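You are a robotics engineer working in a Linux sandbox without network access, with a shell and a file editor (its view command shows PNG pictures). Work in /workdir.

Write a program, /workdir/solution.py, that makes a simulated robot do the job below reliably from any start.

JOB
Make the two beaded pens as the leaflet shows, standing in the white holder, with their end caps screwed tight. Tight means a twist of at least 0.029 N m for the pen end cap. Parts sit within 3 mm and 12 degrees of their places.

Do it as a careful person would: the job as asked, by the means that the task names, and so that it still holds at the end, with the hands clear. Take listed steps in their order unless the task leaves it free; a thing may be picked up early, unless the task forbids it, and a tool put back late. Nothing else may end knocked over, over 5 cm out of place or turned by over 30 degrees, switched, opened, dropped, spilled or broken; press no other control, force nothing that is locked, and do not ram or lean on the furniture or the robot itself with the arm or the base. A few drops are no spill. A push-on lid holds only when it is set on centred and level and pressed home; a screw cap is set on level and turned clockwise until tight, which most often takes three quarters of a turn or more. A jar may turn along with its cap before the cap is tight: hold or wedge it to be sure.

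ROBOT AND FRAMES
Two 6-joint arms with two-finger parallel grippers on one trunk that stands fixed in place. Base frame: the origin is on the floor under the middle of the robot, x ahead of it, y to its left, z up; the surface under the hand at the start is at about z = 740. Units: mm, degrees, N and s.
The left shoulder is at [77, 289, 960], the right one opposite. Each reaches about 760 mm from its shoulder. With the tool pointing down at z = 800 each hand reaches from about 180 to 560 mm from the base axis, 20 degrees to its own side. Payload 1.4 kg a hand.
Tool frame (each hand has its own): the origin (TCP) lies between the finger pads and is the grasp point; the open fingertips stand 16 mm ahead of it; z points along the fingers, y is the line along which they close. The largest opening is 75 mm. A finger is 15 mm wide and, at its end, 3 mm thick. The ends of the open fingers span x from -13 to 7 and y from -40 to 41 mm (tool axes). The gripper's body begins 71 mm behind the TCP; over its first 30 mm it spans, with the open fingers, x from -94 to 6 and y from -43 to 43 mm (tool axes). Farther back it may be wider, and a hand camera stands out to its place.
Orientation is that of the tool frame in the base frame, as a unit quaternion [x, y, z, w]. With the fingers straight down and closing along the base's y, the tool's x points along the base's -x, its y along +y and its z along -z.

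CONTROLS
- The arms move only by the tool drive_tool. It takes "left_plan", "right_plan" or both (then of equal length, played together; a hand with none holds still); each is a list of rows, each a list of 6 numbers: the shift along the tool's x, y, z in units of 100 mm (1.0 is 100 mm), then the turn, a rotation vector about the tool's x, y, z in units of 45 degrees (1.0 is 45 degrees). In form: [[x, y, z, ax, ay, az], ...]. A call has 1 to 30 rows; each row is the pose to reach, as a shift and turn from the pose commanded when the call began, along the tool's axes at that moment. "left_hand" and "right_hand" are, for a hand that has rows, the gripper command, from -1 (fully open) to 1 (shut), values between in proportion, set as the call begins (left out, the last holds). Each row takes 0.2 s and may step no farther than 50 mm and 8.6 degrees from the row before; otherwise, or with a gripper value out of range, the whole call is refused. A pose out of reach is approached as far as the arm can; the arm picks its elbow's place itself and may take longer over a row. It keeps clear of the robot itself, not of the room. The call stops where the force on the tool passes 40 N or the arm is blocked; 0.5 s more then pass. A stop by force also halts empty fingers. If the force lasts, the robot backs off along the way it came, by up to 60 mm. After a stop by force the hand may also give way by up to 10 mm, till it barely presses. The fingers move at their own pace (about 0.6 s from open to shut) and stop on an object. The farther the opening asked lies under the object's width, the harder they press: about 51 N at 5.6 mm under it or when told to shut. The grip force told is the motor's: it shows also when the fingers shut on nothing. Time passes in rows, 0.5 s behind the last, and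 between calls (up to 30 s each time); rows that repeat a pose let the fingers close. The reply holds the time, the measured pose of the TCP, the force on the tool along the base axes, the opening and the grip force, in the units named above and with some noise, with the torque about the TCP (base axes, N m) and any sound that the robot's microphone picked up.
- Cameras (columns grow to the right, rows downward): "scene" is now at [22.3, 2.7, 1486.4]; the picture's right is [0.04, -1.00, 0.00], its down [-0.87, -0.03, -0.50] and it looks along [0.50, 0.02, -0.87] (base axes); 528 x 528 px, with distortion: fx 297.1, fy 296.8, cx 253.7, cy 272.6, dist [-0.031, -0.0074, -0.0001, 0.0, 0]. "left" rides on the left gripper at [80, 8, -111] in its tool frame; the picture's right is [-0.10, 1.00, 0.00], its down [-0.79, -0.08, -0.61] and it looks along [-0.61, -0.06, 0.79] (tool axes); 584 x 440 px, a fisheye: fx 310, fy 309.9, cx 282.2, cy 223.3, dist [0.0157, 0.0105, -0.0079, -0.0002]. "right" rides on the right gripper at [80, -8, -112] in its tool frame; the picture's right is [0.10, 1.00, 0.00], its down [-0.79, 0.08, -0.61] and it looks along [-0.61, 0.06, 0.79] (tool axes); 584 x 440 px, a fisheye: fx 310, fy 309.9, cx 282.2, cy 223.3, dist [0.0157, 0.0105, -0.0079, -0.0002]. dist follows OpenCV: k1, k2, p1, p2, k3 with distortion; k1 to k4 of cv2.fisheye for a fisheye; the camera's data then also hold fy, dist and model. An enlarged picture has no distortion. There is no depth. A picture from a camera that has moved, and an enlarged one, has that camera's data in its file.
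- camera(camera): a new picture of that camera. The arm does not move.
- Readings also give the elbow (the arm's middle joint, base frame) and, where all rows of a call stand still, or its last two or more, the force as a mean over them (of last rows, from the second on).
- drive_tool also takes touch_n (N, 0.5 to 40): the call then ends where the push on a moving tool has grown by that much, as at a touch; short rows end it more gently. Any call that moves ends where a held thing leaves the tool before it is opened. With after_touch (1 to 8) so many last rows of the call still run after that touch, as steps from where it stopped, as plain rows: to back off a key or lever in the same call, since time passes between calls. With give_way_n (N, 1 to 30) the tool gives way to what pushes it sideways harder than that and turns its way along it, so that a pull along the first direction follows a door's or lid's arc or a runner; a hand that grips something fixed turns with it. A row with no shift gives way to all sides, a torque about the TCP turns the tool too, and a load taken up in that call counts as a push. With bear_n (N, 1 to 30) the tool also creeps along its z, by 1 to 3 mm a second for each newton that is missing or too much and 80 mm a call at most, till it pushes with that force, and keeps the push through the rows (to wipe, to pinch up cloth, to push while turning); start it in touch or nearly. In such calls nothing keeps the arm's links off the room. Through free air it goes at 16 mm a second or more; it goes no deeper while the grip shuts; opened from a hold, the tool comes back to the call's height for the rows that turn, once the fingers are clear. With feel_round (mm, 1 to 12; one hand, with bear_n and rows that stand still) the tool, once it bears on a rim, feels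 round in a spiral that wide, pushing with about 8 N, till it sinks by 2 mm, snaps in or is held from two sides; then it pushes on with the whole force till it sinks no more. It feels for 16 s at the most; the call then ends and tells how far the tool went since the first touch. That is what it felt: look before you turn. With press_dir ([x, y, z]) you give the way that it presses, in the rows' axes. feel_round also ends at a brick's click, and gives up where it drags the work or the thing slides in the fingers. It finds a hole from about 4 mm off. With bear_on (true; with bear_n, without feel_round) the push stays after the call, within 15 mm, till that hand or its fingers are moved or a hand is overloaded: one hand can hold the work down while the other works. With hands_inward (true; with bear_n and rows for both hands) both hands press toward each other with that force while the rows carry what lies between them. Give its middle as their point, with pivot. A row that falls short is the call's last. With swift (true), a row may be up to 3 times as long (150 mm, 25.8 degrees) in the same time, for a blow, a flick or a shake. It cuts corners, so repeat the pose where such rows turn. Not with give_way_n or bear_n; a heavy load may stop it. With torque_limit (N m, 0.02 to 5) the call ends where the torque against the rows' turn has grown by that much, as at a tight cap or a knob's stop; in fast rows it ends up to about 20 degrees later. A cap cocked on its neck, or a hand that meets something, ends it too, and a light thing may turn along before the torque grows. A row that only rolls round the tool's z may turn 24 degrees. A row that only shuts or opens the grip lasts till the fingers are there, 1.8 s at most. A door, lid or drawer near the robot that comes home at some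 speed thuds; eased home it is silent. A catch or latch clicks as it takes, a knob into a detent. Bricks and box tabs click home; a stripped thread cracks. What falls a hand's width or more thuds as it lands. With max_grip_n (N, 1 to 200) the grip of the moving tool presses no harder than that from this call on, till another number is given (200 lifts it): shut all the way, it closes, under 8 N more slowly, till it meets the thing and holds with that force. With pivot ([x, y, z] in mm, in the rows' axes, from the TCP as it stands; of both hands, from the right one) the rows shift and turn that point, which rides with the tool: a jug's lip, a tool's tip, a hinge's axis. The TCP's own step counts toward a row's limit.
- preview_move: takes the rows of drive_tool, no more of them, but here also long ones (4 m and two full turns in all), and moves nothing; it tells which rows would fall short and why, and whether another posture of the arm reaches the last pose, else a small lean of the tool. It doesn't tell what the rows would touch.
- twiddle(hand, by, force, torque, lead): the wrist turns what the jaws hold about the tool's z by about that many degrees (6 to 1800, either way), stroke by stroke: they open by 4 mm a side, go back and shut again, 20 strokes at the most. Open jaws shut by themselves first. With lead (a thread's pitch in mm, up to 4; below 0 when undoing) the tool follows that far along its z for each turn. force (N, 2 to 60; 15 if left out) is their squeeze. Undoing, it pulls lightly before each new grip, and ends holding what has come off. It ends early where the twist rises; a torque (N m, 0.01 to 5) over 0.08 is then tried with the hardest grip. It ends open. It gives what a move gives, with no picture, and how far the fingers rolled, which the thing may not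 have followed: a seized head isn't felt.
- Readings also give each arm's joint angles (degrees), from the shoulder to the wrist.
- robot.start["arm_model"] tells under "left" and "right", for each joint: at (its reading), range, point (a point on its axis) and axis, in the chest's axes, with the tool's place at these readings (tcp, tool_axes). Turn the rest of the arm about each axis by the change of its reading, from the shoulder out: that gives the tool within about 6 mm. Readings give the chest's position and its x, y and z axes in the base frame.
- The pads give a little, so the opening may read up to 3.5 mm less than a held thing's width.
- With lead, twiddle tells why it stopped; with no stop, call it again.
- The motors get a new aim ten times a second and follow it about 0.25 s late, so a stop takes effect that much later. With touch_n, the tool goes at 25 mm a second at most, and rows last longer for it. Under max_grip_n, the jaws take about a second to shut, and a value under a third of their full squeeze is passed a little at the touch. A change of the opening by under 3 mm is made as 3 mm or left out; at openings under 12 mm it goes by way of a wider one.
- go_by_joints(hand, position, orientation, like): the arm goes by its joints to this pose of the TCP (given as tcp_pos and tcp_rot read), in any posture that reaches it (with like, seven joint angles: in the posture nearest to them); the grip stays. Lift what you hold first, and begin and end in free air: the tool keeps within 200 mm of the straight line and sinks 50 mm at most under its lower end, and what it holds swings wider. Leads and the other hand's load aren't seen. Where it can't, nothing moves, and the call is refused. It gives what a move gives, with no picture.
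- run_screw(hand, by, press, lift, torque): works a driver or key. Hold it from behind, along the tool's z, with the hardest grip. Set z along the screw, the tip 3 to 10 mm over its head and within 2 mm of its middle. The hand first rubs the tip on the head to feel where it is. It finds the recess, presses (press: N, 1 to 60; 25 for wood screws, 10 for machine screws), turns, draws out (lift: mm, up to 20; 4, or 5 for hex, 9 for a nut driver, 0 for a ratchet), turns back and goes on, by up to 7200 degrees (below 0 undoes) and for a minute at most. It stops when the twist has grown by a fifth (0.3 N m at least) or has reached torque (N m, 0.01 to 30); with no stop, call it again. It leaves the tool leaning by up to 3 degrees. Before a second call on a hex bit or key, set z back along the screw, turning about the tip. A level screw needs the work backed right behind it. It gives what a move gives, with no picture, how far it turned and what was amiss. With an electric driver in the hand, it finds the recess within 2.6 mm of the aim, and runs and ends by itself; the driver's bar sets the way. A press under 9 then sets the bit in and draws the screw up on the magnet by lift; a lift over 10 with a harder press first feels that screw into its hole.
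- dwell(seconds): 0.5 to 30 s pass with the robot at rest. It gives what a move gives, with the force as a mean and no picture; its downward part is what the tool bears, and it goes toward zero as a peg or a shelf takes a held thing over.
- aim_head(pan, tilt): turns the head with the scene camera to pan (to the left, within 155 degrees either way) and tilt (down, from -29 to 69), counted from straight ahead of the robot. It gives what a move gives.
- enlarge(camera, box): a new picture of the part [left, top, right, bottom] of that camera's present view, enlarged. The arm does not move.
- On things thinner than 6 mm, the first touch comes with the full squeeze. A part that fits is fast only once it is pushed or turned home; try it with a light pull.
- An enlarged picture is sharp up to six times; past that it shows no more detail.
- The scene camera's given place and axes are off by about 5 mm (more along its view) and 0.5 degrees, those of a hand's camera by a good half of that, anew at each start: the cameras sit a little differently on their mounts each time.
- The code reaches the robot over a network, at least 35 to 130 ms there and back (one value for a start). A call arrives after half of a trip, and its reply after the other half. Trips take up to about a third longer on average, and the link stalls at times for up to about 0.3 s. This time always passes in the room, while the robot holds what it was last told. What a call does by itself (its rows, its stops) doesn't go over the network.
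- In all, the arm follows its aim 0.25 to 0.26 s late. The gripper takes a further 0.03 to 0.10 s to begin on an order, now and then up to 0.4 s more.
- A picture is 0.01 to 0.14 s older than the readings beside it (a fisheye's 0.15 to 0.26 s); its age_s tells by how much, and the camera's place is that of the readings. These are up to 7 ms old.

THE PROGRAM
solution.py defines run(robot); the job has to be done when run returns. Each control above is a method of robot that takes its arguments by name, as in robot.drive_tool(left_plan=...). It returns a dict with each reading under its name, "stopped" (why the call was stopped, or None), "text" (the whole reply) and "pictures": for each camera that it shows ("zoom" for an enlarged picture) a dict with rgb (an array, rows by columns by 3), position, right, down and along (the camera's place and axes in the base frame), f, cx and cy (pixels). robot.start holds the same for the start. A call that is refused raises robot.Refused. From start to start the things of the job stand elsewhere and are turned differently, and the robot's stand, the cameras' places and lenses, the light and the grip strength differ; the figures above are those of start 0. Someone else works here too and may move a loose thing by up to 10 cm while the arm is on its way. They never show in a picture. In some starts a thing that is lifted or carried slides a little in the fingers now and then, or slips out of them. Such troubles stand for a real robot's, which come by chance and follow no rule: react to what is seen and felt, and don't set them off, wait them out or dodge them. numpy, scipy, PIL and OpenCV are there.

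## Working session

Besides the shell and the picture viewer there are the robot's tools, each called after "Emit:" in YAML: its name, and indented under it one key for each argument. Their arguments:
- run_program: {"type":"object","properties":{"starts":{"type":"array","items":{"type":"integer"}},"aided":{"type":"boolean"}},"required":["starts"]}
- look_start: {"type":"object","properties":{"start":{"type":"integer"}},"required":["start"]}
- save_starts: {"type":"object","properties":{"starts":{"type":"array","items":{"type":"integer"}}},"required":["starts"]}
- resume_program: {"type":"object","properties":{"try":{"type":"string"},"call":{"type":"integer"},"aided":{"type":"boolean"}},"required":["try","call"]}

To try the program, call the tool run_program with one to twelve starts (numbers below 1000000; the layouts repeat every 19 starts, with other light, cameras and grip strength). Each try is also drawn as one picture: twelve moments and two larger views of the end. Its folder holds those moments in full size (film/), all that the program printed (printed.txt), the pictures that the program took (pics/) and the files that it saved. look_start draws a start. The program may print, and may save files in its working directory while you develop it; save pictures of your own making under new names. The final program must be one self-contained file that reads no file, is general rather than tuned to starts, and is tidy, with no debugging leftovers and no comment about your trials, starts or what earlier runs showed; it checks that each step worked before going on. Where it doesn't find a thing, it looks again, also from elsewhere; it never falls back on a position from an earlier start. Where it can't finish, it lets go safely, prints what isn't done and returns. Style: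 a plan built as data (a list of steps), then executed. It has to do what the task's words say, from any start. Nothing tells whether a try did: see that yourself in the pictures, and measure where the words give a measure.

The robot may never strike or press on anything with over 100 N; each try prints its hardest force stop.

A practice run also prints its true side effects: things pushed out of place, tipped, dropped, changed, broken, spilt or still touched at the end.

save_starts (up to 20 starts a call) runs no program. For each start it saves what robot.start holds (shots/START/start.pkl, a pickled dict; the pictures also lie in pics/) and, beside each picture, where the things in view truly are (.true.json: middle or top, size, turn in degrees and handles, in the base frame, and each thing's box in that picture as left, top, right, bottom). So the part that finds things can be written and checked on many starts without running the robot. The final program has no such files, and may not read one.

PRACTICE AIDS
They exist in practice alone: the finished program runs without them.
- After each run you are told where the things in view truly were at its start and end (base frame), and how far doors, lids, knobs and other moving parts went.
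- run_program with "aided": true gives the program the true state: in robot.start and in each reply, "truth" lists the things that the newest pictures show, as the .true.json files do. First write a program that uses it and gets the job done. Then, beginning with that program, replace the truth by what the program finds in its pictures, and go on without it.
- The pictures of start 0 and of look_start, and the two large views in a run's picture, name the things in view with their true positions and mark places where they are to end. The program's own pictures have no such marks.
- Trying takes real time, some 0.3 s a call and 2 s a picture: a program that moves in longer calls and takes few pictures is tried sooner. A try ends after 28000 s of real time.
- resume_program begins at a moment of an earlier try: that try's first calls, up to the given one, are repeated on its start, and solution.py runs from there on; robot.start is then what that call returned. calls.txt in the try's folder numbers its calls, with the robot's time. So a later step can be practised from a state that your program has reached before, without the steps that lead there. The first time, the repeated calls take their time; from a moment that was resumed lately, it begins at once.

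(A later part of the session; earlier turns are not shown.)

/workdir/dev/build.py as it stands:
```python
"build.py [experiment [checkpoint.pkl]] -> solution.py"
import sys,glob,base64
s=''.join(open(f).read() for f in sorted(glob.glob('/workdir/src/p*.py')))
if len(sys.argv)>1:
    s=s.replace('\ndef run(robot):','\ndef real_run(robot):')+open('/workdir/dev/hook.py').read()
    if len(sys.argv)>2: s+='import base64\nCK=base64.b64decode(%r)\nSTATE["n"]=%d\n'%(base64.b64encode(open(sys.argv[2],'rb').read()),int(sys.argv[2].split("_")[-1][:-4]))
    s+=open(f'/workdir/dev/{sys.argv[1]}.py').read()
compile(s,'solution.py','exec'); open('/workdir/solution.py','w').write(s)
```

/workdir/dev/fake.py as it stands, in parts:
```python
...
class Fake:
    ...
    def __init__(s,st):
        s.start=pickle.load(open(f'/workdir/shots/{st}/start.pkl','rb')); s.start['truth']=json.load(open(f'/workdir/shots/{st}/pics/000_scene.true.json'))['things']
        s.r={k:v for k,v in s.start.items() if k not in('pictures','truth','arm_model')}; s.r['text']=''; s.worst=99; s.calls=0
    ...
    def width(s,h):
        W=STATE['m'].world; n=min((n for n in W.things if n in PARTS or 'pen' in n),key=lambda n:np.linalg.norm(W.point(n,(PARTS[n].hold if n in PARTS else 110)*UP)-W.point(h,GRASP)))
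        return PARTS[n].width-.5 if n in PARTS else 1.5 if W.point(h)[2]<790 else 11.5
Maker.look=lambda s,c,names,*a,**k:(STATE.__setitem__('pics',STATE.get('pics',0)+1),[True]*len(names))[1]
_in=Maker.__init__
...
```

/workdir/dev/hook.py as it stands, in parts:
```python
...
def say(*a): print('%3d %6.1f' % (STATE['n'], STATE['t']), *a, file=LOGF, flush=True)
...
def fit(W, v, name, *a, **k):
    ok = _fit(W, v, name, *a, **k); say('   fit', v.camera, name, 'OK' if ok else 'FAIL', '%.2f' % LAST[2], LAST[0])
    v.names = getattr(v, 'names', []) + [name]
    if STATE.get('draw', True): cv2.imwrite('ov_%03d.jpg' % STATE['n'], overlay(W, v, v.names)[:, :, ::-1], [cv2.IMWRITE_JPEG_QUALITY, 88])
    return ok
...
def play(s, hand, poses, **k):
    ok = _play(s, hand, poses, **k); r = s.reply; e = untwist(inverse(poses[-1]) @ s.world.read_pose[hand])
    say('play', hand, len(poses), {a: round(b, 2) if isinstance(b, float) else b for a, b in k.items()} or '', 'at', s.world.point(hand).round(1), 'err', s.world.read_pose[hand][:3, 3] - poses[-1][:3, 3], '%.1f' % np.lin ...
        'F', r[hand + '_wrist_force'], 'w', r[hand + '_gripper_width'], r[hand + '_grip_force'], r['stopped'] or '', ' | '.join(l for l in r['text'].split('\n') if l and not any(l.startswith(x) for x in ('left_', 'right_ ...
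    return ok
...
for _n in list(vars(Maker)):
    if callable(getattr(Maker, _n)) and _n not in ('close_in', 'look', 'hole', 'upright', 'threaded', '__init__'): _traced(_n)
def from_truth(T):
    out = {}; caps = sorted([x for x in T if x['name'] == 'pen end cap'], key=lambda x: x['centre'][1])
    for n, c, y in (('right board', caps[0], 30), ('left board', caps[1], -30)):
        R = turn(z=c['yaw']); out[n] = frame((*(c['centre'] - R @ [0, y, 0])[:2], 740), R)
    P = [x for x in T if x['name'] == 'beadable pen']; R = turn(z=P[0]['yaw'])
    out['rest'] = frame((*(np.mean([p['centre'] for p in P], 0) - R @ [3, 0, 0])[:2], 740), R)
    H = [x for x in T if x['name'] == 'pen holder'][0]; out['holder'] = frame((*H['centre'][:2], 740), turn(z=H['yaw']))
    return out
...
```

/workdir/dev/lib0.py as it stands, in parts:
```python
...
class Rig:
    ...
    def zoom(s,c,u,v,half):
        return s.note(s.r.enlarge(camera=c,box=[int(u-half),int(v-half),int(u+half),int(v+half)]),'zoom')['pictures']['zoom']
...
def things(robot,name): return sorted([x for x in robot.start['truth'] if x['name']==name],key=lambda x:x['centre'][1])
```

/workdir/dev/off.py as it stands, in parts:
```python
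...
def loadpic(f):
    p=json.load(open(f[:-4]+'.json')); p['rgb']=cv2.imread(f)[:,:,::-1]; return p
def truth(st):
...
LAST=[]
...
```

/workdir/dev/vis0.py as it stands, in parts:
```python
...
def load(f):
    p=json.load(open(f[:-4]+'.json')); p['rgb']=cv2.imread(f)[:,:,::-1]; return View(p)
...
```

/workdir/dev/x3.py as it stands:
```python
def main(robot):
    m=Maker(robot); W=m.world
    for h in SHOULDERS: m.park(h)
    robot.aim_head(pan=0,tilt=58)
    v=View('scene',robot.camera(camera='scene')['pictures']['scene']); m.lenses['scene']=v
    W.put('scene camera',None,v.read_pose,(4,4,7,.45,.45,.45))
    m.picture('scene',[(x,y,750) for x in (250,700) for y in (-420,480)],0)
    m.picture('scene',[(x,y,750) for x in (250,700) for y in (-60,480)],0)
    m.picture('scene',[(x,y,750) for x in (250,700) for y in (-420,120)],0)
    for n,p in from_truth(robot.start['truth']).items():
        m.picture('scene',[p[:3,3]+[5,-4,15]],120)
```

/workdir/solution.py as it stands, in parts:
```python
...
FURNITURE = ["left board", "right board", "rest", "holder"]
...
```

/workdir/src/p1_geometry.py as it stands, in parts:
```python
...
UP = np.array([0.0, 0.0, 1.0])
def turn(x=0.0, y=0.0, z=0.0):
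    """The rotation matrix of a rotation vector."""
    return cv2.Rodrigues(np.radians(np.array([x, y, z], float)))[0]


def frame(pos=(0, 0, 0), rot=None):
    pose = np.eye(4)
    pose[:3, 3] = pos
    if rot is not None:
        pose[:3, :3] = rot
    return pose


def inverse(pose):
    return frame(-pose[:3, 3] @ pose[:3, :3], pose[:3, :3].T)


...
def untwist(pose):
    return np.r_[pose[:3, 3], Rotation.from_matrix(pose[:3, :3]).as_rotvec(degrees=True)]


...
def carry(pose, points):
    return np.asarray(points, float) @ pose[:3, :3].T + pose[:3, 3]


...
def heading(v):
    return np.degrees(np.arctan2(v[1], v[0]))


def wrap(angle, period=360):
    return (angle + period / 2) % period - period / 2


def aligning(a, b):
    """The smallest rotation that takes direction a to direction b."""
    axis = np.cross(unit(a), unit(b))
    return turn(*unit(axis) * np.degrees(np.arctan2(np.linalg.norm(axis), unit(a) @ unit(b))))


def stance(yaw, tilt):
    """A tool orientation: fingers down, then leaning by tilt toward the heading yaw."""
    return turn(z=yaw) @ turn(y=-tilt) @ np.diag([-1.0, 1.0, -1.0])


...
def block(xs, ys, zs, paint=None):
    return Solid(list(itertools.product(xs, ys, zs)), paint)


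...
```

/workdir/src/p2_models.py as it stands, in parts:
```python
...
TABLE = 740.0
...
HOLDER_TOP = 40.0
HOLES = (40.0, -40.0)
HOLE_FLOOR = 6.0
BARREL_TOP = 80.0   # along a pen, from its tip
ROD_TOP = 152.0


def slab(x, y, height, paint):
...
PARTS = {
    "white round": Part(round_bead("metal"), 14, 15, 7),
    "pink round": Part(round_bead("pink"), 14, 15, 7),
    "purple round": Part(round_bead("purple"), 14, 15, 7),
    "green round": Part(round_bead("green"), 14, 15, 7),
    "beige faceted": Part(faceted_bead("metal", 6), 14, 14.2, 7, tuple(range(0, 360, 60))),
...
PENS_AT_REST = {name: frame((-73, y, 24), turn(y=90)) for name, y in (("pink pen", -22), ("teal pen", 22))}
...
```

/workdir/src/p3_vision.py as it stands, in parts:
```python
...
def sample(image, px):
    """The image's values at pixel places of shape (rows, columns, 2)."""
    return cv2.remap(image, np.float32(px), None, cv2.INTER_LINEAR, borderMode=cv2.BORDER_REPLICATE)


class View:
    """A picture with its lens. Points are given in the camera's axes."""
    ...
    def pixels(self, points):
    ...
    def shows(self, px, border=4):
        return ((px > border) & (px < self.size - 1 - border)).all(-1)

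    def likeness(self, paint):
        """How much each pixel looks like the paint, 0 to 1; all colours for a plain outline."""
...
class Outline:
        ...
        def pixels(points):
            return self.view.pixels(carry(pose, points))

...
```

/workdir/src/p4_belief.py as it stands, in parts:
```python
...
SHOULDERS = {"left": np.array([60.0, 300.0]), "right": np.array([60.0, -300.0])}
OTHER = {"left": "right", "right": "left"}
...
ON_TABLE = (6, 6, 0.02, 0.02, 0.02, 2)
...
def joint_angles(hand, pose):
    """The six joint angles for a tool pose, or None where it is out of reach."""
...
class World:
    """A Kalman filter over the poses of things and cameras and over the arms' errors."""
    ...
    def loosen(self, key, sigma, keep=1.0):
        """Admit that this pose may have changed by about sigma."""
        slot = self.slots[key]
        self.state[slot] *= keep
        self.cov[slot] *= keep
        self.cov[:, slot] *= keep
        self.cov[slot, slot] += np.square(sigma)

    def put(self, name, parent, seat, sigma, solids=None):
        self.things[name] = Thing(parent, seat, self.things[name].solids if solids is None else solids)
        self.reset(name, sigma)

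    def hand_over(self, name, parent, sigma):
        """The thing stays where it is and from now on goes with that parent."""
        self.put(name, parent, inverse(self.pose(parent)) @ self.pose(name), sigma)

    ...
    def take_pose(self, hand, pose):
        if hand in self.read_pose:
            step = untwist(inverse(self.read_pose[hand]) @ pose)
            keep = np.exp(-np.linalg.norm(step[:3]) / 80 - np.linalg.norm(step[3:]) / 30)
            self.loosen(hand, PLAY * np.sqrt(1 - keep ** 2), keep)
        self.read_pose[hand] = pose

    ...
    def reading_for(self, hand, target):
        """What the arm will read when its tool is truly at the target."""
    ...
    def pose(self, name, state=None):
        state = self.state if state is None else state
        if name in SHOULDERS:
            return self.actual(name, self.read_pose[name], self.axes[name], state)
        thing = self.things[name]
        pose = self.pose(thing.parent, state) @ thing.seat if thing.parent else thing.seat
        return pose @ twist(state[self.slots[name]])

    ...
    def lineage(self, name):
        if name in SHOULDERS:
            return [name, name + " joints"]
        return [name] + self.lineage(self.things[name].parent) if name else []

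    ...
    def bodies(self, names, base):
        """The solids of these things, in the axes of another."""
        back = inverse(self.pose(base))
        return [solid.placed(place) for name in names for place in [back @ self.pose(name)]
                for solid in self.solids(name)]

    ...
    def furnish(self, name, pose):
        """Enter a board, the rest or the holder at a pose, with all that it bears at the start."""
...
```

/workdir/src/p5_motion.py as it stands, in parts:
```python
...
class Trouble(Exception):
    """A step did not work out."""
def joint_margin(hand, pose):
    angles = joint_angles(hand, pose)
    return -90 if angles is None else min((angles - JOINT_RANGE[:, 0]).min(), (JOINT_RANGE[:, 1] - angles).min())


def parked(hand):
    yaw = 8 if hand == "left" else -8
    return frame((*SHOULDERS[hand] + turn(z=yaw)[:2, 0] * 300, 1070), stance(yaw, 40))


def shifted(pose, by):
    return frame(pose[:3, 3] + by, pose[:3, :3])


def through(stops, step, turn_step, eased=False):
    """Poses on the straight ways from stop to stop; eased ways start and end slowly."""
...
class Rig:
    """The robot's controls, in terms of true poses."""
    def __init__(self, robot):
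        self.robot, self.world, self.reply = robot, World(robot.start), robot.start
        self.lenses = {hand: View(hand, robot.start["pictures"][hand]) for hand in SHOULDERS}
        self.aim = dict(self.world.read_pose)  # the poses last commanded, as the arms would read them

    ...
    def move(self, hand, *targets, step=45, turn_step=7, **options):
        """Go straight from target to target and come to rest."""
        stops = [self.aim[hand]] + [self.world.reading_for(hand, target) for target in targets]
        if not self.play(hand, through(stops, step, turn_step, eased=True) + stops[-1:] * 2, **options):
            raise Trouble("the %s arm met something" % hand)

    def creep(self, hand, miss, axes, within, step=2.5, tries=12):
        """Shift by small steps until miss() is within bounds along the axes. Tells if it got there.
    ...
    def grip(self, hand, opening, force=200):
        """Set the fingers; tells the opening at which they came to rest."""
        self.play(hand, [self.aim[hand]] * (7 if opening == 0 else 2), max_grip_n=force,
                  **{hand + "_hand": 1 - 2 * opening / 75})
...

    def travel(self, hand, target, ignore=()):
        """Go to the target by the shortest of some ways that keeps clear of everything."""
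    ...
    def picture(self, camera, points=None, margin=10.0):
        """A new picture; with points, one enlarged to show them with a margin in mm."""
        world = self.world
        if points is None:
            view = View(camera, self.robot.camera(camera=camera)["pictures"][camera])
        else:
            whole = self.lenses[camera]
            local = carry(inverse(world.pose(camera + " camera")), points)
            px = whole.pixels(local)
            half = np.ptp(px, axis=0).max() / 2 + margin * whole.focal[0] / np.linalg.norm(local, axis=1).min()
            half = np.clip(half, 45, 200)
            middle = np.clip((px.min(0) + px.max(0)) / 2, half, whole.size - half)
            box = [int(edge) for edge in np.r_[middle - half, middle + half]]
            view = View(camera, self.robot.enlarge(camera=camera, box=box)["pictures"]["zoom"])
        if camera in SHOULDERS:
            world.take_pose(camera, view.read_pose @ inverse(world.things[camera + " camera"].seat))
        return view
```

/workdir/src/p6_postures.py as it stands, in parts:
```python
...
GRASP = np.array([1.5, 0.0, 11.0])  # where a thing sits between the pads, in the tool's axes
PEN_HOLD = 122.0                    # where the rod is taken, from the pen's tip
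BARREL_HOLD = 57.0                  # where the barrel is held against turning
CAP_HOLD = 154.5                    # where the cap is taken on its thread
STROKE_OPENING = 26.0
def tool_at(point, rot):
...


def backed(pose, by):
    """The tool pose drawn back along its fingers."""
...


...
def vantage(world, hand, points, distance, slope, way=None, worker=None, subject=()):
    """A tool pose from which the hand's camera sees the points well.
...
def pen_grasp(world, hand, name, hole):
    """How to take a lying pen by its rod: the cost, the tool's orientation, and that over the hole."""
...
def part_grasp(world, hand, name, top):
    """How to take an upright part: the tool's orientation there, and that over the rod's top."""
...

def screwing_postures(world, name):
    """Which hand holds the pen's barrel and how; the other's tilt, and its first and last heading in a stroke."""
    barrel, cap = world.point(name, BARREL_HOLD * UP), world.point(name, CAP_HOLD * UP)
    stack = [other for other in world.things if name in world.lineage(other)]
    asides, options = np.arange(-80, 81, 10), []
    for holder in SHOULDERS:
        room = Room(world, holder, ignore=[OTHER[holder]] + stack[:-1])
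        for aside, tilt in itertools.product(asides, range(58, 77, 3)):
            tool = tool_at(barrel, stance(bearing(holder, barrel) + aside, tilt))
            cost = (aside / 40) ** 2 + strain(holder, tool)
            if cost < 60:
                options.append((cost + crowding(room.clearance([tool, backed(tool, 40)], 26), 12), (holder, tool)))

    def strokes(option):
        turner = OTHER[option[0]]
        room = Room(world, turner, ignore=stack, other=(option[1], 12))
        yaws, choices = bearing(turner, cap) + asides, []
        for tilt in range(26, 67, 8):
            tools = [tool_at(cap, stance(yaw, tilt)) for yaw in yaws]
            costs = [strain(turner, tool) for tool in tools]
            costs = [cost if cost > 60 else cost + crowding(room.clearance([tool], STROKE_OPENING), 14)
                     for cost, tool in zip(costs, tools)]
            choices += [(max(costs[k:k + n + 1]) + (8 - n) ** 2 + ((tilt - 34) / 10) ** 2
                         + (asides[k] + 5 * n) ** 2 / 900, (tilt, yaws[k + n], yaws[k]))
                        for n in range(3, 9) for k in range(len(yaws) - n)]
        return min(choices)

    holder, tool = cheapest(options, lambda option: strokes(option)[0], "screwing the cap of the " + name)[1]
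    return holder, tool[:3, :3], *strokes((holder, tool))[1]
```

View /tmp/m0.png

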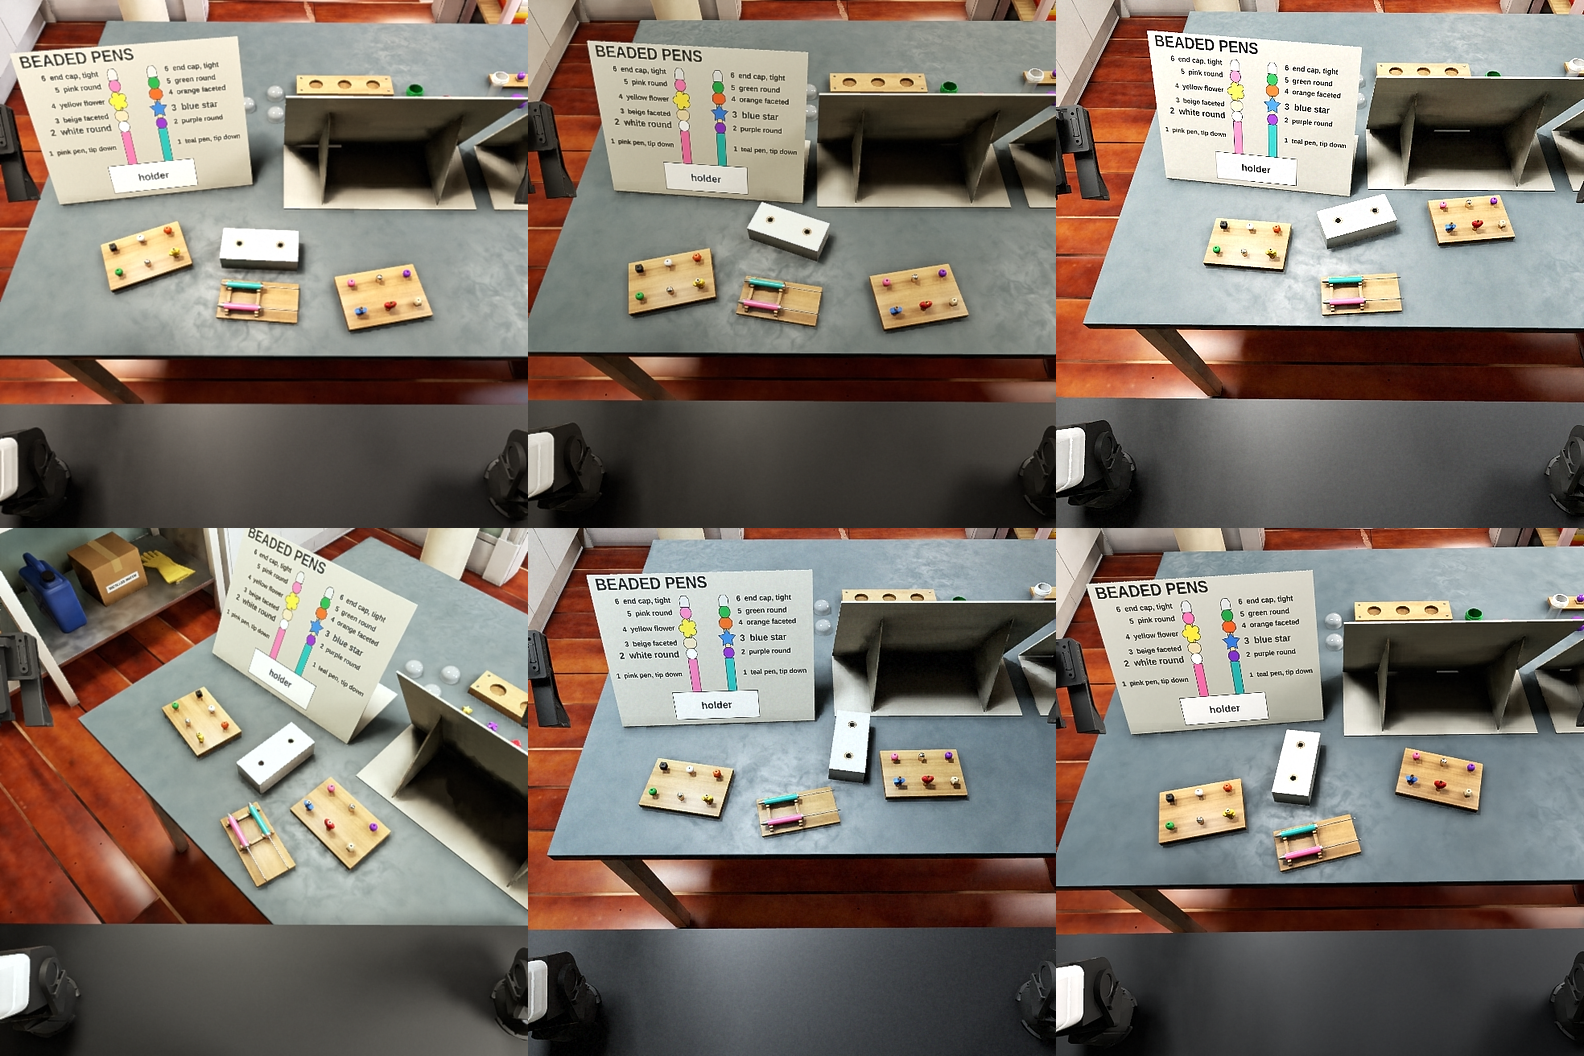

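```bash
cd /workdir; cat > src/p7_search.py <<'E'


# ---------------------------------------------------------------- searching the table

WORK_AREA = ((180, 780), (-480, 540))
CELL = 3.0


def from_above(view, camera_pose, image, height):
    """An image of the view as it lies on a level plane, in cells over the work area."""
    xs, ys = np.meshgrid(*(np.arange(*ends, CELL) for ends in WORK_AREA), indexing="ij")
    px = view.pixels(carry(inverse(camera_pose), np.stack([xs, ys, np.full_like(xs, height)], axis=2)))
    return sample(image, px) * view.shows(px, 0)


def marks(world, name):
    """Points in a piece of furniture's axes, each with a paint and how much it speaks for or against it."""
    top, *others = world.bodies([other for other in world.things if name in world.lineage(other)], name)
    x, y, z = top.points.max(0)
    rim = [(a, b) for a in np.linspace(-1, 1, 5) for b in np.linspace(-1, 1, 5) if max(abs(a), abs(b)) == 1]
    points = [((a * (x + 7 * side), b * (y + 7 * side), z), top.paint, -side / len(rim))
              for a, b in rim for side in (-1, 1)]
    spots = {(*solid.middle.round(), solid.paint) for solid in others if solid.paint not in (None, "metal")}
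    for *middle, paint in spots:
        share = 1 / sum(other[3] == paint for other in spots) / len({other[3] for other in spots})
        points += [(middle, paint, share)] + [(middle + turn(z=yaw)[0] * 20, paint, -share / 8)
                                              for yaw in range(0, 360, 45)]
    return points


def sweep(view, camera_pose, points, count=3):
    """The poses on the table at which such marks suit the view best."""
    @functools.cache
    def plane(paint, height):
        return from_above(view, camera_pose, np.minimum(view.likeness(paint), 1.3), TABLE + height)

    yaws = np.arange(0, 360, 4)
    scores = np.array([sum(weight * np.roll(plane(paint, round(point[2])),
                                            -np.rint(rot[:2] @ point / CELL).astype(int), (0, 1))
                           for point, paint, weight in points) for rot in (turn(z=yaw) for yaw in yaws)])
    best, poses = scores.max(0), []
    for _ in range(count):
        i, j = np.unravel_index(best.argmax(), best.shape)
        poses.append(frame((WORK_AREA[0][0] + i * CELL, WORK_AREA[1][0] + j * CELL, TABLE),
                           turn(z=yaws[scores[:, i, j].argmax()])))
        LASTS.append(best[i,j])
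        best[max(i - 20, 0):i + 20, max(j - 20, 0):j + 20] = -np.inf
    return poses
E
cat > /tmp/t.py <<'E'
exec(open('/workdir/dev/off.py').read()); exec(open('/workdir/src/p7_search.py').read())
for st in range(10):
    S=pickle.load(open(f'/workdir/shots/{st}/start.pkl','rb')); W=World(S)
    F=sorted(glob.glob(f'/workdir/runs/018_start{st}/pics/*zoom.png')); v=View('scene',loadpic(F[0])); W.put('scene camera',None,v.read_pose,(4,4,7,.45,.45,.45))
    T=truth(st); out=[]
    for n in T: W.furnish(n,frame())
    t=time.time()
    for k,n in enumerate(T):
        LASTS=[]; P=sweep(v,W.pose('scene camera'),marks(W,n)); e=untwist(inverse(T[n])@P[0])
        W.put(n,None,P[0],(8,8,.02,.02,.02,3)); z=View('scene',loadpic(F[3+k])); ok=W.fit(z,n,whole=True); e2=untwist(inverse(T[n])@W.pose(n))
        out.append('%s %.0f/%.0f s%.2f/%.2f fit %.2f %.0f/%.1f'%(n[:2],np.linalg.norm(e[:2]),wrap(e[5],180 if n=='holder' else 360),*LASTS[:2],LAST[2],np.linalg.norm(e2[:2]),wrap(e2[5],180 if n=='holder' else 360)))
    print(st,' | '.join(out),'%.1fs'%(time.time()-t))
E
python3 /tmp/t.py
```

```text
0 ri 14/-1 s2.18/1.25 fit 0.81 10/-0.3 | le 10/0 s2.14/1.29 fit 0.96 10/0.3 | re 10/2 s1.76/0.93 fit 0.75 10/0.4 | ho 11/0 s2.65/1.67 fit 1.00 10/-0.3 2.1s
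1 ri 13/-3 s1.66/0.96 fit 0.85 7/-0.0 | le 7/-1 s1.83/0.94 fit 0.87 7/-0.0 | re 11/4 s1.84/0.88 fit 0.75 7/0.6 | ho 7/2 s2.54/1.75 fit 1.00 8/0.2 2.0s
2 ri 3/-0 s2.08/0.94 fit 0.87 6/-0.1 | le 6/-3 s1.83/1.19 fit 0.92 5/-0.5 | re 3/3 s1.77/0.91 fit 0.68 5/0.2 | ho 6/-2 s2.74/1.82 fit 1.00 5/-0.0 2.0s
3 ri 6/-0 s2.07/1.15 fit 0.82 4/-0.0 | le 1/1 s1.99/1.19 fit 0.91 1/-0.1 | re 1/7 s1.56/0.87 fit 0.78 2/0.0 | ho 2/-1 s3.15/1.76 fit 1.00 3/-0.0 1.9s
4 ri 7/-0 s2.18/0.82 fit 0.95 7/-0.1 | le 6/-1 s1.60/1.29 fit 0.92 5/-0.2 | re 6/2 s1.69/0.91 fit 0.74 7/-0.1 | ho 5/-5 s2.50/2.11 fit 1.00 7/-0.6 1.9s
5 ri 3/1 s2.14/1.27 fit 0.87 1/0.4 | le 3/-1 s2.19/1.39 fit 0.95 2/0.0 | re 5/1 s1.69/0.92 fit 0.76 2/0.6 | ho 2/-1 s2.64/1.68 fit 1.00 1/-0.4 1.9s
6 ri 7/2 s2.14/1.13 fit 0.91 7/-0.6 | le 6/-0 s2.04/1.28 fit 0.93 7/-0.1 | re 6/-2 s1.63/0.84 fit 0.79 5/0.4 | ho 6/-1 s2.65/1.79 fit 0.71 5/-0.5 2.0s
7 ri 10/-0 s2.12/1.11 fit 0.89 7/0.3 | le 3/-4 s1.93/1.47 fit 0.90 4/-0.6 | re 8/1 s1.77/0.89 fit 0.68 7/0.3 | ho 6/3 s2.58/1.98 fit 1.00 7/-0.5 2.0s
8 ri 6/1 s2.07/1.04 fit 0.88 6/0.5 | le 8/0 s1.83/1.13 fit 0.87 7/0.8 | re 6/3 s1.62/0.94 fit 0.68 4/0.4 | ho 9/-0 s2.93/2.01 fit 1.00 7/0.1 2.1s
9 ri 2/2 s2.16/1.27 fit 0.89 2/1.1 | le 6/-1 s2.13/1.23 fit 0.91 5/0.5 | re 6/5 s1.69/0.88 fit 0.67 4/1.3 | ho 6/4 s3.11/1.80 fit 1.00 6/0.6 1.8s
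```

```bash
cd /workdir; sed -i '/LASTS.append/d' src/p7_search.py
python3 - <<'E'
import re
p='/workdir/src/p5_motion.py'; s=open(p).read()
s=s.replace('''self.lenses = {hand: View(hand, robot.start["pictures"][hand]) for hand in SHOULDERS}''','''self.lenses = {camera: View(camera, picture) for camera, picture in robot.start["pictures"].items()}''')
s=s.replace('''            world.take_pose(camera, view.read_pose @ inverse(world.things[camera + " camera"].seat))
''','''            world.take_pose(camera, view.read_pose @ inverse(world.things[camera + " camera"].seat))
        else:
            world.things["scene camera"].seat = view.read_pose
''')
open(p,'w').write(s)
p='/workdir/src/p6_postures.py'; s=open(p).read()
s=s.replace("BARREL_HOLD = 57.0 ","BARREL_HOLD = 54.0 ")
s=s.replace('''def screwing_postures(world, name):''','''def screwing_postures(world, name, cap_name):''')
s=s.replace('''ignore=[OTHER[holder]] + stack[:-1])''','''ignore={OTHER[holder], *stack} - {cap_name})''')
open(p,'w').write(s)
p='/workdir/src/p2_models.py'; s=open(p).read()
s=s.replace('''ROD_TOP = 152.0
''','''ROD_TOP = 152.0
CAP_SEAT = 147.0    # a cap's foot when it rests on the thread
''')
open(p,'w').write(s)
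E
cat >> src/p7_search.py <<'E'


def backdrop(world):
    """A wall just behind the work, which stands for the leaflets and whatever else is there."""
    along = world.point("left board") - world.point("right board")
    pose = frame(TABLE * UP, turn(z=heading(along) - 90))
    far = max(carry(inverse(pose) @ world.pose(name), world.solids(name)[0].points)[:, 0].max() for name in FURNITURE)
    return pose, [block((far + 45, far + 300), (-1200, 1200), (0, 265))]
E
sed -i 's/^CELL = 3.0/CELL = 3.0\nFURNITURE = ["left board", "right board", "rest", "holder"]/' src/p7_search.py
cat > src/p8_skills.py <<'E'


# ---------------------------------------------------------------- skills

class Maker(Rig):
    """The steps of the job."""

    def __init__(self, robot):
        super().__init__(robot)
        self.holes = {}  # for each pen, the mouth of its hole in the holder's axes
        self.put = None  # the orientation in which the thing in hand is to be brought
        for name in FURNITURE:
            self.world.furnish(name, frame())

    def look(self, camera, names, points=None, margin=10.0):
        """Take a picture and fit these things in it. Tells for each whether it was found."""
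        view = self.picture(camera, points, margin)
        return [self.world.fit(view, name, whole=name in FURNITURE) for name in names]

    def see(self, camera, names, points=None, margin=10.0):
        """Look, where the last of the things has to be found."""
        if not any(self.look(camera, names, points, margin)[-1] for _ in range(2)):
            raise Trouble("the %s is not where it was" % names[-1])

    def park(self, hand):
        if np.linalg.norm(self.world.point(hand) - parked(hand)[:3, 3]) > 30:
            self.travel(hand, parked(hand))

    def find(self, name, view):
        """Search a view of the table for a piece of furniture and check it in a closer one."""
        world, before = self.world, self.world.pose(name)
        for pose in sweep(view, world.pose("scene camera"), marks(world, name)):
            if name == "holder" and pose[:3, 0] @ before[:3, 0] < 0:
                pose = pose @ frame(rot=turn(z=180))
            world.put(name, None, pose, (12, 12, 0.02, 0.02, 0.02, 4))
            if world.fit(self.picture("scene", [world.point(name, 20 * UP)], 120), name, 0.55, whole=True):
                world.loosen(name, (4, 4, 0, 0, 0, 1))
                return True
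        world.put(name, None, before, ON_TABLE)
        return False

    def find_furniture(self):
        world, missing = self.world, FURNITURE
        for hand in SHOULDERS:
            self.park(hand)
        for pan, tilt in ((0, 58), (25, 50), (-25, 50)):
            self.robot.aim_head(pan=pan, tilt=tilt)
            self.picture("scene")
            view = self.picture("scene", [(*corner, TABLE) for corner in itertools.product(*WORK_AREA)], 0)
            missing = [name for name in missing if not self.find(name, view)]
            if not missing:
                pose, solids = backdrop(world)
                world.put("backdrop", None, pose, np.zeros(6), solids)
                return
        raise Trouble("the %s is not to be found" % missing[0])

    def survey(self, hand, *names):
        """Look at furniture from near by, which also shows how the arm's readings are off."""
        world = self.world
        self.park(OTHER[hand])
        for name in names:
            self.travel(hand, vantage(world, hand, [world.point(name, 20 * UP)], 250, 60, subject=list(world.things)))
            self.see(hand, [hand, name])

    def hole(self, name):
        """The mouth of the hole for this pen, in the holder's axes: the pink pen stands to the left."""
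        if not self.holes:
            holes = [np.array([x, 0, HOLDER_TOP]) for x in HOLES]
            self.holes = dict(zip(PENS_AT_REST, sorted(holes, key=lambda hole: -self.world.point("holder", hole)[1])))
        return self.holes[name]

    def threaded(self, pen_name):
        return [name for name, thing in self.world.things.items() if thing.parent == pen_name]

    def along(self, name, *heights):
        return [self.world.point(name, height * UP) for height in heights]

    def close_in(self, hand, name, height, rot, margin):
        """Bring the open fingers round a thing at a height on its axis, checking by eye."""
        world = self.world

        def miss():
            return world.point(name, height * UP) - world.point(hand, GRASP)

        self.move(hand, backed(tool_at(world.point(name, height * UP), rot), 7), step=12)
        for _ in range(4):
            self.see(hand, [name], self.along(name, height), margin)
            if (np.abs(miss() @ rot) < (1.3, 0.7, 1.3)).all():
                return
            self.creep(hand, miss, rot, (0.9, 0.45, 0.9))

    def seize(self, hand, name, width, force):
        """Shut the fingers on something of about this width."""
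        if not -2.2 < self.grip(hand, 0, force) - width < 1.2:
            self.grip(hand, width + 12)
            raise Trouble("the fingers missed the " + name)

    def upright(self, hand, name, foot):
        """The tool pose at which the held thing stands upright on a point."""
        held = inverse(self.world.pose(hand)) @ self.world.pose(name)
        rot = aligning(self.put @ held[:3, 2], UP) @ self.put
        return frame(foot - rot @ held[:3, 3], rot)

    # ------------------------------------------------------------ pens

    def take_pen(self, hand, name):
        world = self.world
        self.park(OTHER[hand])
        _, take, self.put = pen_grasp(world, hand, name, world.point("holder", self.hole(name)))
        self.grip(hand, 24)
        self.travel(hand, backed(tool_at(world.point(name, PEN_HOLD * UP), take), 45))
        self.see(hand, [hand, "rest", name])
        self.close_in(hand, name, PEN_HOLD, take, 55)
        self.seize(hand, name, 2.8, 25)
        world.hand_over(name, hand, (1, 1, 1, 2, 2, 0.01))
        self.move(hand, shifted(world.pose(hand), 35 * UP), step=12)
        self.look(hand, [name], self.along(name, 40, 140))

    def stand_pen(self, hand, name):
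        world, watcher = self.world, OTHER[hand]

        def span(*heights):
            return [world.point("holder", self.hole(name)) + z * UP for z in heights]

        if world.things[name].parent != hand:
            self.take_pen(hand, name)
        self.travel(hand, self.upright(hand, name, span(20)[0]))
        yaw = heading(self.put[:, 2])
        self.travel(watcher, vantage(world, watcher, span(0, 40, 80), 260, 25, (yaw - 80, yaw + 80), subject=["holder"]))
        self.see(watcher, ["holder"])
        self.look(hand, [name])
        for height in (10, 4, 4, 4):
            world.loosen(name, (0.5, 0.5, 0.3, 0.5, 0.5, 0))
            self.see(watcher, ["holder", name], span(-10, 130))
            self.look(hand, [name], self.along(name, 40, 140))
            off = carry(inverse(world.pose("holder")), self.along(name, 0, 100)) - self.hole(name)
            if np.abs(off[0, :2]).max() < 1.0 and np.abs(off[1, :2] - off[0, :2]).max() < 1.5:
                break
            self.move(hand, self.upright(hand, name, span(height)[0]), step=4)
        self.creep(hand, lambda: span(-21)[0] - world.point(name), np.eye(3), (0.8, 0.8, 3), step=7)
        self.grip(hand, 30)
        world.put(name, "holder", frame((*self.hole(name)[:2], HOLE_FLOOR)), (0.2, 0.2, 0.3, 0.8, 0.8, 0.01))
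        self.move(hand, backed(world.pose(hand), 50))
        self.see(watcher, ["holder", name], span(-10, 130))

    # ------------------------------------------------------------ beads and caps

    def take_part(self, hand, name, pen_name):
        world, part = self.world, PARTS[name]
        self.park(OTHER[hand])
        take, self.put = part_grasp(world, hand, name, world.point(pen_name, ROD_TOP * UP))
        self.grip(hand, part.width + 12)
        self.travel(hand, shifted(backed(tool_at(world.point(name, part.hold * UP), take), 35), 10 * UP))
        self.see(hand, [hand, world.things[name].parent])
        self.close_in(hand, name, part.hold, take, 30)
        self.seize(hand, name, part.width, 15)
        self.look(hand, [name], self.along(name, part.hold), 20)
        world.hand_over(name, hand, (0.7, 0.7, 0.7, 2, 2, 4))
        self.move(hand, shifted(world.pose(hand), 25 * UP), step=5)
        self.look(hand, [name], self.along(name, part.hold), 20)

    def line_up(self, hand, name, pen_name):
        """Bring a part over the rod's top, with the other hand's camera watching from the side."""
        world, watcher = self.world, OTHER[hand]
        if world.things[name].parent != hand:
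            self.take_part(hand, name, pen_name)

        def span(*heights):
            return self.along(pen_name, *(ROD_TOP + height for height in heights))

        def miss(height):
            return span(height)[0] - world.point(name)

        yaw = heading(self.put[:, 2])
        self.travel(watcher, vantage(world, watcher, span(-40, -20, 0, 10), 225, 15, (yaw - 75, yaw + 75),
                                     (self.upright(hand, name, span(14)[0]), PARTS[name].width),
                                     [pen_name, *self.threaded(pen_name)]))
        world.loosen(pen_name, (0, 0, 0, 0.5, 0.5, 0))
        self.see(watcher, [pen_name], span(-110, 10))
        self.travel(hand, self.upright(hand, name, span(14)[0]))
        self.see(watcher, [name, pen_name], span(-110, 30))
        self.look(hand, [pen_name, name], span(-110, 30))
        for height in (6, 3, 3, 3, 3):
            self.creep(hand, lambda: miss(height), np.eye(3), (0.5, 0.5, 2), step=3)
            for camera in (watcher, hand):
                self.look(camera, [pen_name, name], span(-20, 20))
            if height == 3 and np.linalg.norm(miss(0)[:2]) < 0.7:
                return miss
        raise Trouble("the %s does not come over the rod" % name)

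    def leave_on_pen(self, hand, name, pen_name, height):
        """Let go of a part that is round the rod, and see that it is at this height then."""
        world = self.world
        self.grip(hand, PARTS[name].width + 18)
        spin = heading((inverse(world.pose(pen_name)) @ world.pose(name))[:2, 0])
        world.put(name, pen_name, frame(height * UP, turn(z=spin)), (0.4, 0.4, 0.4, 2, 2, 15))
        self.move(hand, backed(world.pose(hand), 50))
        self.see(OTHER[hand], [pen_name, name], self.along(pen_name, 60, 160))

    def thread(self, hand, name, pen_name):
        miss = self.line_up(hand, name, pen_name)
        self.creep(hand, lambda: miss(-4), np.eye(3), (1, 1, 1.5), step=2)
        self.look(OTHER[hand], [pen_name, name], self.along(pen_name, 130, 170))
        self.creep(hand, lambda: miss(-17), np.eye(3), (1.5, 1.5, 2.5), step=5)
        self.look(OTHER[hand], [pen_name, name], self.along(pen_name, 120, 160))
        self.leave_on_pen(hand, name, pen_name, BARREL_TOP + sum(PARTS[n].height for n in self.threaded(pen_name)))

    def set_cap(self, hand, name, pen_name):
        miss = self.line_up(hand, name, pen_name)
        self.creep(hand, lambda: miss(CAP_SEAT - ROD_TOP), np.eye(3), (1, 1, 1), step=2, tries=7)
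        self.play(hand, [shifted(self.aim[hand], -2 * UP)] * 3)
        self.look(OTHER[hand], [pen_name, name], self.along(pen_name, 120, 165))
        self.leave_on_pen(hand, name, pen_name, CAP_SEAT)

    def tighten(self, name, pen_name):
        """One hand holds the barrel; the other turns the cap stroke by stroke until it resists."""
        world, hold = self.world, CAP_HOLD - CAP_SEAT
        holder, rot, tilt, first, last = screwing_postures(world, pen_name, name)
        hand = OTHER[holder]

        def miss():
            return world.point(name, hold * UP) - world.point(hand, GRASP)

        def swing(to, lead, **options):
            """Turn the hand about the cap, with its command shifted by lead. Tells if it got through."""
            start = to + wrap(heading(self.world.pose(hand)[:3, 2]) - to)
            poses = [shifted(world.reading_for(hand, tool_at(world.point(name, hold * UP), stance(yaw, tilt))), lead)
                     for yaw in np.linspace(start, to, int(abs(to - start) / 5) + 2)[1:]]
            return self.play(hand, through([self.aim[hand], *poses], 45, 8) + poses[-1:] * 2, **options)

        self.park(hand)
        self.grip(holder, 26)
        self.travel(holder, backed(tool_at(world.point(pen_name, BARREL_HOLD * UP), rot), 45))
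        self.see(holder, [holder, "holder", pen_name])
        self.close_in(holder, pen_name, BARREL_HOLD, rot, 40)
        self.seize(holder, pen_name, 12, 200)
        world.loosen(pen_name, (0, 0, 0, 1, 1, 0))
        self.grip(hand, STROKE_OPENING)
        self.travel(hand, backed(tool_at(world.point(name, hold * UP), stance(first, tilt)), 40))
        self.see(hand, [hand, pen_name, name], self.along(pen_name, 60, 165))
        self.close_in(hand, name, hold, stance(first, tilt), 25)
        forth = back = self.aim[hand][:3, 3] - world.read_pose[hand][:3, 3]
        swing(last, forth)
        forth = forth + miss()
        turned, stops = 0, 0
        while stops < 3:
            if turned > 2600:
                raise Trouble("the %s does not come tight" % name)
            world.loosen(pen_name, (0, 0, 0, 0.5, 0.5, 0))
            swing(first, back)
            back = back + 0.7 * miss()
            self.see(hand, [name], self.along(name, -25, 12))
            self.creep(hand, miss, stance(first, tilt), (1.3, 0.9, 1.3), tries=5)
            self.seize(hand, name, 12, 200)
            through_it = swing(last, forth - 2 * UP, torque_limit=0.08 if turned < 1700 else 0.05)
            stops = 0 if through_it else stops + 1
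            turned += max(10, wrap(first - heading(world.pose(hand)[:3, 2])))
            self.grip(hand, STROKE_OPENING)
        self.move(hand, backed(world.pose(hand), 50))
        self.grip(holder, 26)
        self.move(holder, backed(world.pose(holder), 50))
        world.loosen(pen_name, (0, 0, 0, 1, 1, 0))
        self.see(hand, [pen_name, name], self.along(pen_name, 60, 165))

    def withdraw(self):
        for hand in SHOULDERS:
            self.park(hand)
E
cat > src/p9_plan.py <<'E'


# ---------------------------------------------------------------- the job

PLAN = [
    ("find_furniture",),
    ("survey", "right", "right board", "holder"),
    ("survey", "left", "left board", "holder", "rest"),
    ("stand_pen", "left", "pink pen"),
    ("thread", "left", "white round", "pink pen"),
    ("thread", "right", "beige faceted", "pink pen"),
    ("thread", "left", "yellow flower", "pink pen"),
    ("thread", "right", "pink round", "pink pen"),
    ("set_cap", "left", "left cap", "pink pen"),
    ("tighten", "left cap", "pink pen"),
    ("stand_pen", "left", "teal pen"),
    ("thread", "right", "purple round", "teal pen"),
    ("thread", "right", "blue star", "teal pen"),
    ("thread", "left", "orange faceted", "teal pen"),
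    ("thread", "left", "green round", "teal pen"),
    ("set_cap", "right", "right cap", "teal pen"),
    ("tighten", "right cap", "teal pen"),
    ("withdraw",),
]
E
cat > dev/x4.py <<'E'
def main(robot):
    m=Maker(robot); W=m.world
    try:
        for skill,*a in PLAN:
            getattr(m,skill)(*a); checkpoint(m,' '.join([skill,*a]))
        print('all done')
    except Trouble as e:
        say('TROUBLE',e); print(STATE['n'],skill,a,e); checkpoint(m,'trouble')
        if hasattr(robot.r,'dwell'):
            for c in ('left','right'): m.picture(c)
            m.picture('scene',[(x,y,750) for x in (300,650) for y in (-300,380)],0)
E
cat > dev/fake_extra.py <<'E'
def _ff(s):
    for n,p in from_truth(s.robot.start['truth']).items(): s.world.put(n,None,p,ON_TABLE)
    for h in SHOULDERS: s.park(h)
    p,so=backdrop(s.world); s.world.put('backdrop',None,p,np.zeros(6),so)
Maker.find_furniture=_ff
_dt=Fake.drive_tool
def dt(s,**k):
    r=_dt(s,**k); r['stopped']=None
    if 'torque_limit' in k:
        s.st=getattr(s,'st',0)+1
        if s.st%4!=1: r['stopped']='torque'
    return r
Fake.drive_tool=dt
checkpoint=lambda *a:None
E
sed -i "s/not in ('close_in', 'look', 'hole', 'upright', 'threaded', '__init__')/not in ('close_in', 'look', 'see', 'along', 'hole', 'upright', 'threaded', '__init__')/" dev/hook.py
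python3 dev/build.py x4; (python3 dev/fake.py 0 1 2 3 4 5 6 7 8 9 > /tmp/f1.txt 2>&1 & python3 dev/fake.py 10 11 12 13 14 15 16 17 18 > /tmp/f2.txt 2>&1; wait); cat /tmp/f1.txt /tmp/f2.txt
```

```text
150 tighten ['left cap', 'pink pen'] the fingers missed the pink pen
0 margin 2 calls 150 pics 91 sim 276 cpu 13  [('screwing the cap of the pink pen', 26)]
151 tighten ['left cap', 'pink pen'] the fingers missed the pink pen
1 margin 9 calls 151 pics 91 sim 282 cpu 12  [('screwing the cap of the pink pen', 45)]
150 tighten ['left cap', 'pink pen'] the fingers missed the pink pen
2 margin 10 calls 150 pics 91 sim 276 cpu 12  [('screwing the cap of the pink pen', 21)]
151 tighten ['left cap', 'pink pen'] the fingers missed the pink pen
3 margin 6 calls 151 pics 91 sim 283 cpu 10  []
150 tighten ['left cap', 'pink pen'] the fingers missed the pink pen
4 margin 13 calls 150 pics 91 sim 278 cpu 12  [('the pink pen', 27)]
150 tighten ['left cap', 'pink pen'] the fingers missed the pink pen
5 margin 6 calls 150 pics 91 sim 277 cpu 17  []
151 tighten ['left cap', 'pink pen'] the fingers missed the pink pen
6 margin 10 calls 151 pics 91 sim 286 cpu 13  []
150 tighten ['left cap', 'pink pen'] the fingers missed the pink pen
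7 margin 3 calls 150 pics 91 sim 277 cpu 11  [('screwing the cap of the pink pen', 23)]
150 tighten ['left cap', 'pink pen'] the fingers missed the pink pen
8 margin -2 calls 150 pics 91 sim 274 cpu 15  []
150 tighten ['left cap', 'pink pen'] the fingers missed the pink pen
9 margin 6 calls 150 pics 91 sim 276 cpu 14  []
150 tighten ['left cap', 'pink pen'] the fingers missed the pink pen
10 margin 2 calls 150 pics 91 sim 277 cpu 11  [('screwing the cap of the pink pen', 23)]
150 tighten ['left cap', 'pink pen'] the fingers missed the pink pen
11 margin 3 calls 150 pics 91 sim 276 cpu 13  []
150 tighten ['left cap', 'pink pen'] the fingers missed the pink pen
12 margin 7 calls 150 pics 91 sim 276 cpu 12  []
152 tighten ['left cap', 'pink pen'] the fingers missed the pink pen
13 margin 0 calls 152 pics 91 sim 283 cpu 12  []
153 tighten ['left cap', 'pink pen'] the fingers missed the pink pen
14 margin 4 calls 153 pics 91 sim 288 cpu 11  []
152 tighten ['left cap', 'pink pen'] the fingers missed the pink pen
15 margin 6 calls 152 pics 91 sim 283 cpu 12  []
153 tighten ['left cap', 'pink pen'] the fingers missed the pink pen
16 margin 9 calls 153 pics 91 sim 284 cpu 12  []
150 tighten ['left cap', 'pink pen'] the fingers missed the pink pen
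17 margin 8 calls 150 pics 91 sim 276 cpu 12  []
151 tighten ['left cap', 'pink pen'] the fingers missed the pink pen
18 margin 4 calls 151 pics 91 sim 283 cpu 11  [('screwing the cap of the pink pen', 56)]
```

```bash
cd /workdir; python3 - <<'E'
p='/workdir/src/p8_skills.py'; s=open(p).read()
s=s.replace("if not -2.2 < self.grip(hand, 0, force) - width < 1.2:","if not max(0.6, width - 3) < self.grip(hand, 0, force) < width + 1:")
s=s.replace("self.seize(hand, name, 2.8, 25)","self.seize(hand, name, 2.1, 25)")
open(p,'w').write(s)
p='/workdir/dev/fake.py'; s=open(p).read()
a=s.index("        W=STATE['m'].world; n=min("); b=s.index("Maker.look=")
s=s[:a]+"        return STATE['w']-.5\n_sz=Maker.seize\ndef sz(s,h,n,w,f): STATE['w']=w; return _sz(s,h,n,w,f)\nMaker.seize=sz\n"+s[b:]
open(p,'w').write(s)
E
cat > dev/dry.sh <<'E'
cd /workdir; (python3 dev/fake.py 0 1 2 3 4 5 6 7 8 9 > /tmp/f1.txt 2>&1 & python3 dev/fake.py 10 11 12 13 14 15 16 17 18 > /tmp/f2.txt 2>&1; wait); cat /tmp/f1.txt /tmp/f2.txt | grep -v "all done" | sed 's/screwing the cap of the/screw/g'
E
python3 dev/build.py x4; bash dev/dry.sh
```

```text
0 margin 2 calls 348 pics 193 sim 668 cpu 25  [('screw pink pen', 26)]
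1 margin 9 calls 351 pics 193 sim 672 cpu 24  [('screw pink pen', 45)]
2 margin -2 calls 346 pics 193 sim 660 cpu 29  [('screw pink pen', 21), ('screw teal pen', 20)]
3 margin 0 calls 351 pics 193 sim 684 cpu 24  []
4 margin 2 calls 348 pics 193 sim 657 cpu 24  [('the pink pen', 27), ('the teal pen', 53), ('screw teal pen', 40)]
ot']=Rotation.from_matrix(p[:3,:3]).as_quat(); r[h+'_joint angles']=np.insert(joint_angles(h,p),2,0); r['time_s']+=.2*len(rows)+.6
                                                                                                            ~~~~~~~~~^^^^^^^^^^^^^^^^^^^^^^^
    raise IndexError(f"index {obj} is out of bounds for axis {axis} "
                     f"with size {N}")
IndexError: index 2 is out of bounds for axis 0 with size 1

5 margin -90 calls 342 pics 192 sim 658 cpu 30  [('screw teal pen', 41)]
6 margin 2 calls 352 pics 193 sim 681 cpu 44  [('screw teal pen', 55)]
7 margin 3 calls 348 pics 193 sim 656 cpu 30  [('screw pink pen', 23), ('screw teal pen', 36)]
8 margin -2 calls 347 pics 193 sim 665 cpu 30  []
9 margin -4 calls 348 pics 193 sim 676 cpu 36  [('the blue star', 26)]
10 margin -4 calls 348 pics 193 sim 662 cpu 23  [('screw pink pen', 23), ('the teal pen', 26), ('screw teal pen', 35)]
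11 margin -1 calls 346 pics 193 sim 666 cpu 26  []
12 margin -1 calls 347 pics 193 sim 672 cpu 25  []
13 margin -6 calls 350 pics 193 sim 680 cpu 25  [('screw teal pen', 36)]
14 margin -5 calls 351 pics 193 sim 679 cpu 26  []
15 margin -0 calls 353 pics 193 sim 696 cpu 26  []
16 margin 9 calls 353 pics 193 sim 689 cpu 29  []
17 margin 3 calls 347 pics 193 sim 670 cpu 31  []
18 margin 4 calls 348 pics 193 sim 666 cpu 31  [('screw pink pen', 56), ('screw teal pen', 22)]
```

```bash
cd /workdir; cat >> dev/fake_extra.py <<'E'
_pl=Rig.play
def pl(s,h,poses,**k):
    m=[joint_margin(h,p) for p in poses]; i=int(np.argmin(m))
    if m[i]<-1:
        st=[f.name for f in traceback.extract_stack() if f.name in vars(Maker) or f.name in vars(Rig)]
        a=joint_angles(h,poses[i]); print('   LIMIT',h,'%.0f'%m[i],'%d/%d'%(i,len(m)),st,None if a is None else a.round(0))
    return _pl(s,h,poses,**k)
Rig.play=pl
E
(python3 dev/fake.py 2 5 8 9 > /tmp/f1.txt 2>&1 & python3 dev/fake.py 10 13 14 > /tmp/f2.txt 2>&1; wait); cat /tmp/f1.txt /tmp/f2.txt | grep -E "LIMIT|margin" | cut -c1-170
```

```text
   LIMIT left -2 1/4 ['tighten', 'move'] [ 16.  50.  38.  90.  64. -87.]
   LIMIT left -2 0/2 ['stand_pen', 'take_pen', 'grip'] [ 16.  50.  38.  90.  64. -87.]
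2 margin -2 calls 346 pics 193 sim 660 cpu 38  [('screwing the cap of the pink pen', 21), ('screwing the cap of the teal pen', 20)]
   LIMIT left -90 1/4 ['tighten', 'move'] None
5 margin -90 calls 342 pics 192 sim 658 cpu 39  [('screwing the cap of the teal pen', 41)]
   LIMIT left -2 2/29 ['stand_pen', 'travel', 'move'] [ 55.  66.  28.  87. 113. -22.]
8 margin -2 calls 347 pics 193 sim 665 cpu 30  []
   LIMIT left -1 8/36 ['stand_pen', 'travel', 'move'] [ 55.  21.  74.  89. 107. -20.]
   LIMIT left -4 2/4 ['tighten', 'move'] [  9.  62.  26.  87.  40. -83.]
   LIMIT left -1 0/26 ['withdraw', 'park', 'travel', 'move'] [  9.  61.  29.  85.  40. -83.]
9 margin -4 calls 348 pics 193 sim 676 cpu 35  [('the blue star', 26)]
   LIMIT left -4 2/4 ['tighten', 'move'] [  8.  62.  26.  87.  40. -83.]
   LIMIT left -4 0/2 ['stand_pen', 'take_pen', 'grip'] [  8.  62.  26.  87.  40. -83.]
10 margin -4 calls 348 pics 193 sim 662 cpu 31  [('screwing the cap of the pink pen', 23), ('the teal pen', 26), ('screwing the cap of the teal pen', 35)]
   LIMIT left -6 2/4 ['tighten', 'move'] [ 12.  63.  24.  87.  40. -83.]
   LIMIT left -6 0/2 ['stand_pen', 'take_pen', 'grip'] [ 12.  63.  24.  87.  40. -83.]
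13 margin -6 calls 350 pics 193 sim 680 cpu 34  [('screwing the cap of the teal pen', 36)]
   LIMIT left -5 1/4 ['tighten', 'move'] [ 16.  54.  37.  93.  48. -96.]
   LIMIT left -4 0/30 ['withdraw', 'park', 'travel', 'move'] [ 16.  54.  38.  92.  48. -95.]
14 margin -5 calls 351 pics 193 sim 679 cpu 33  []
```

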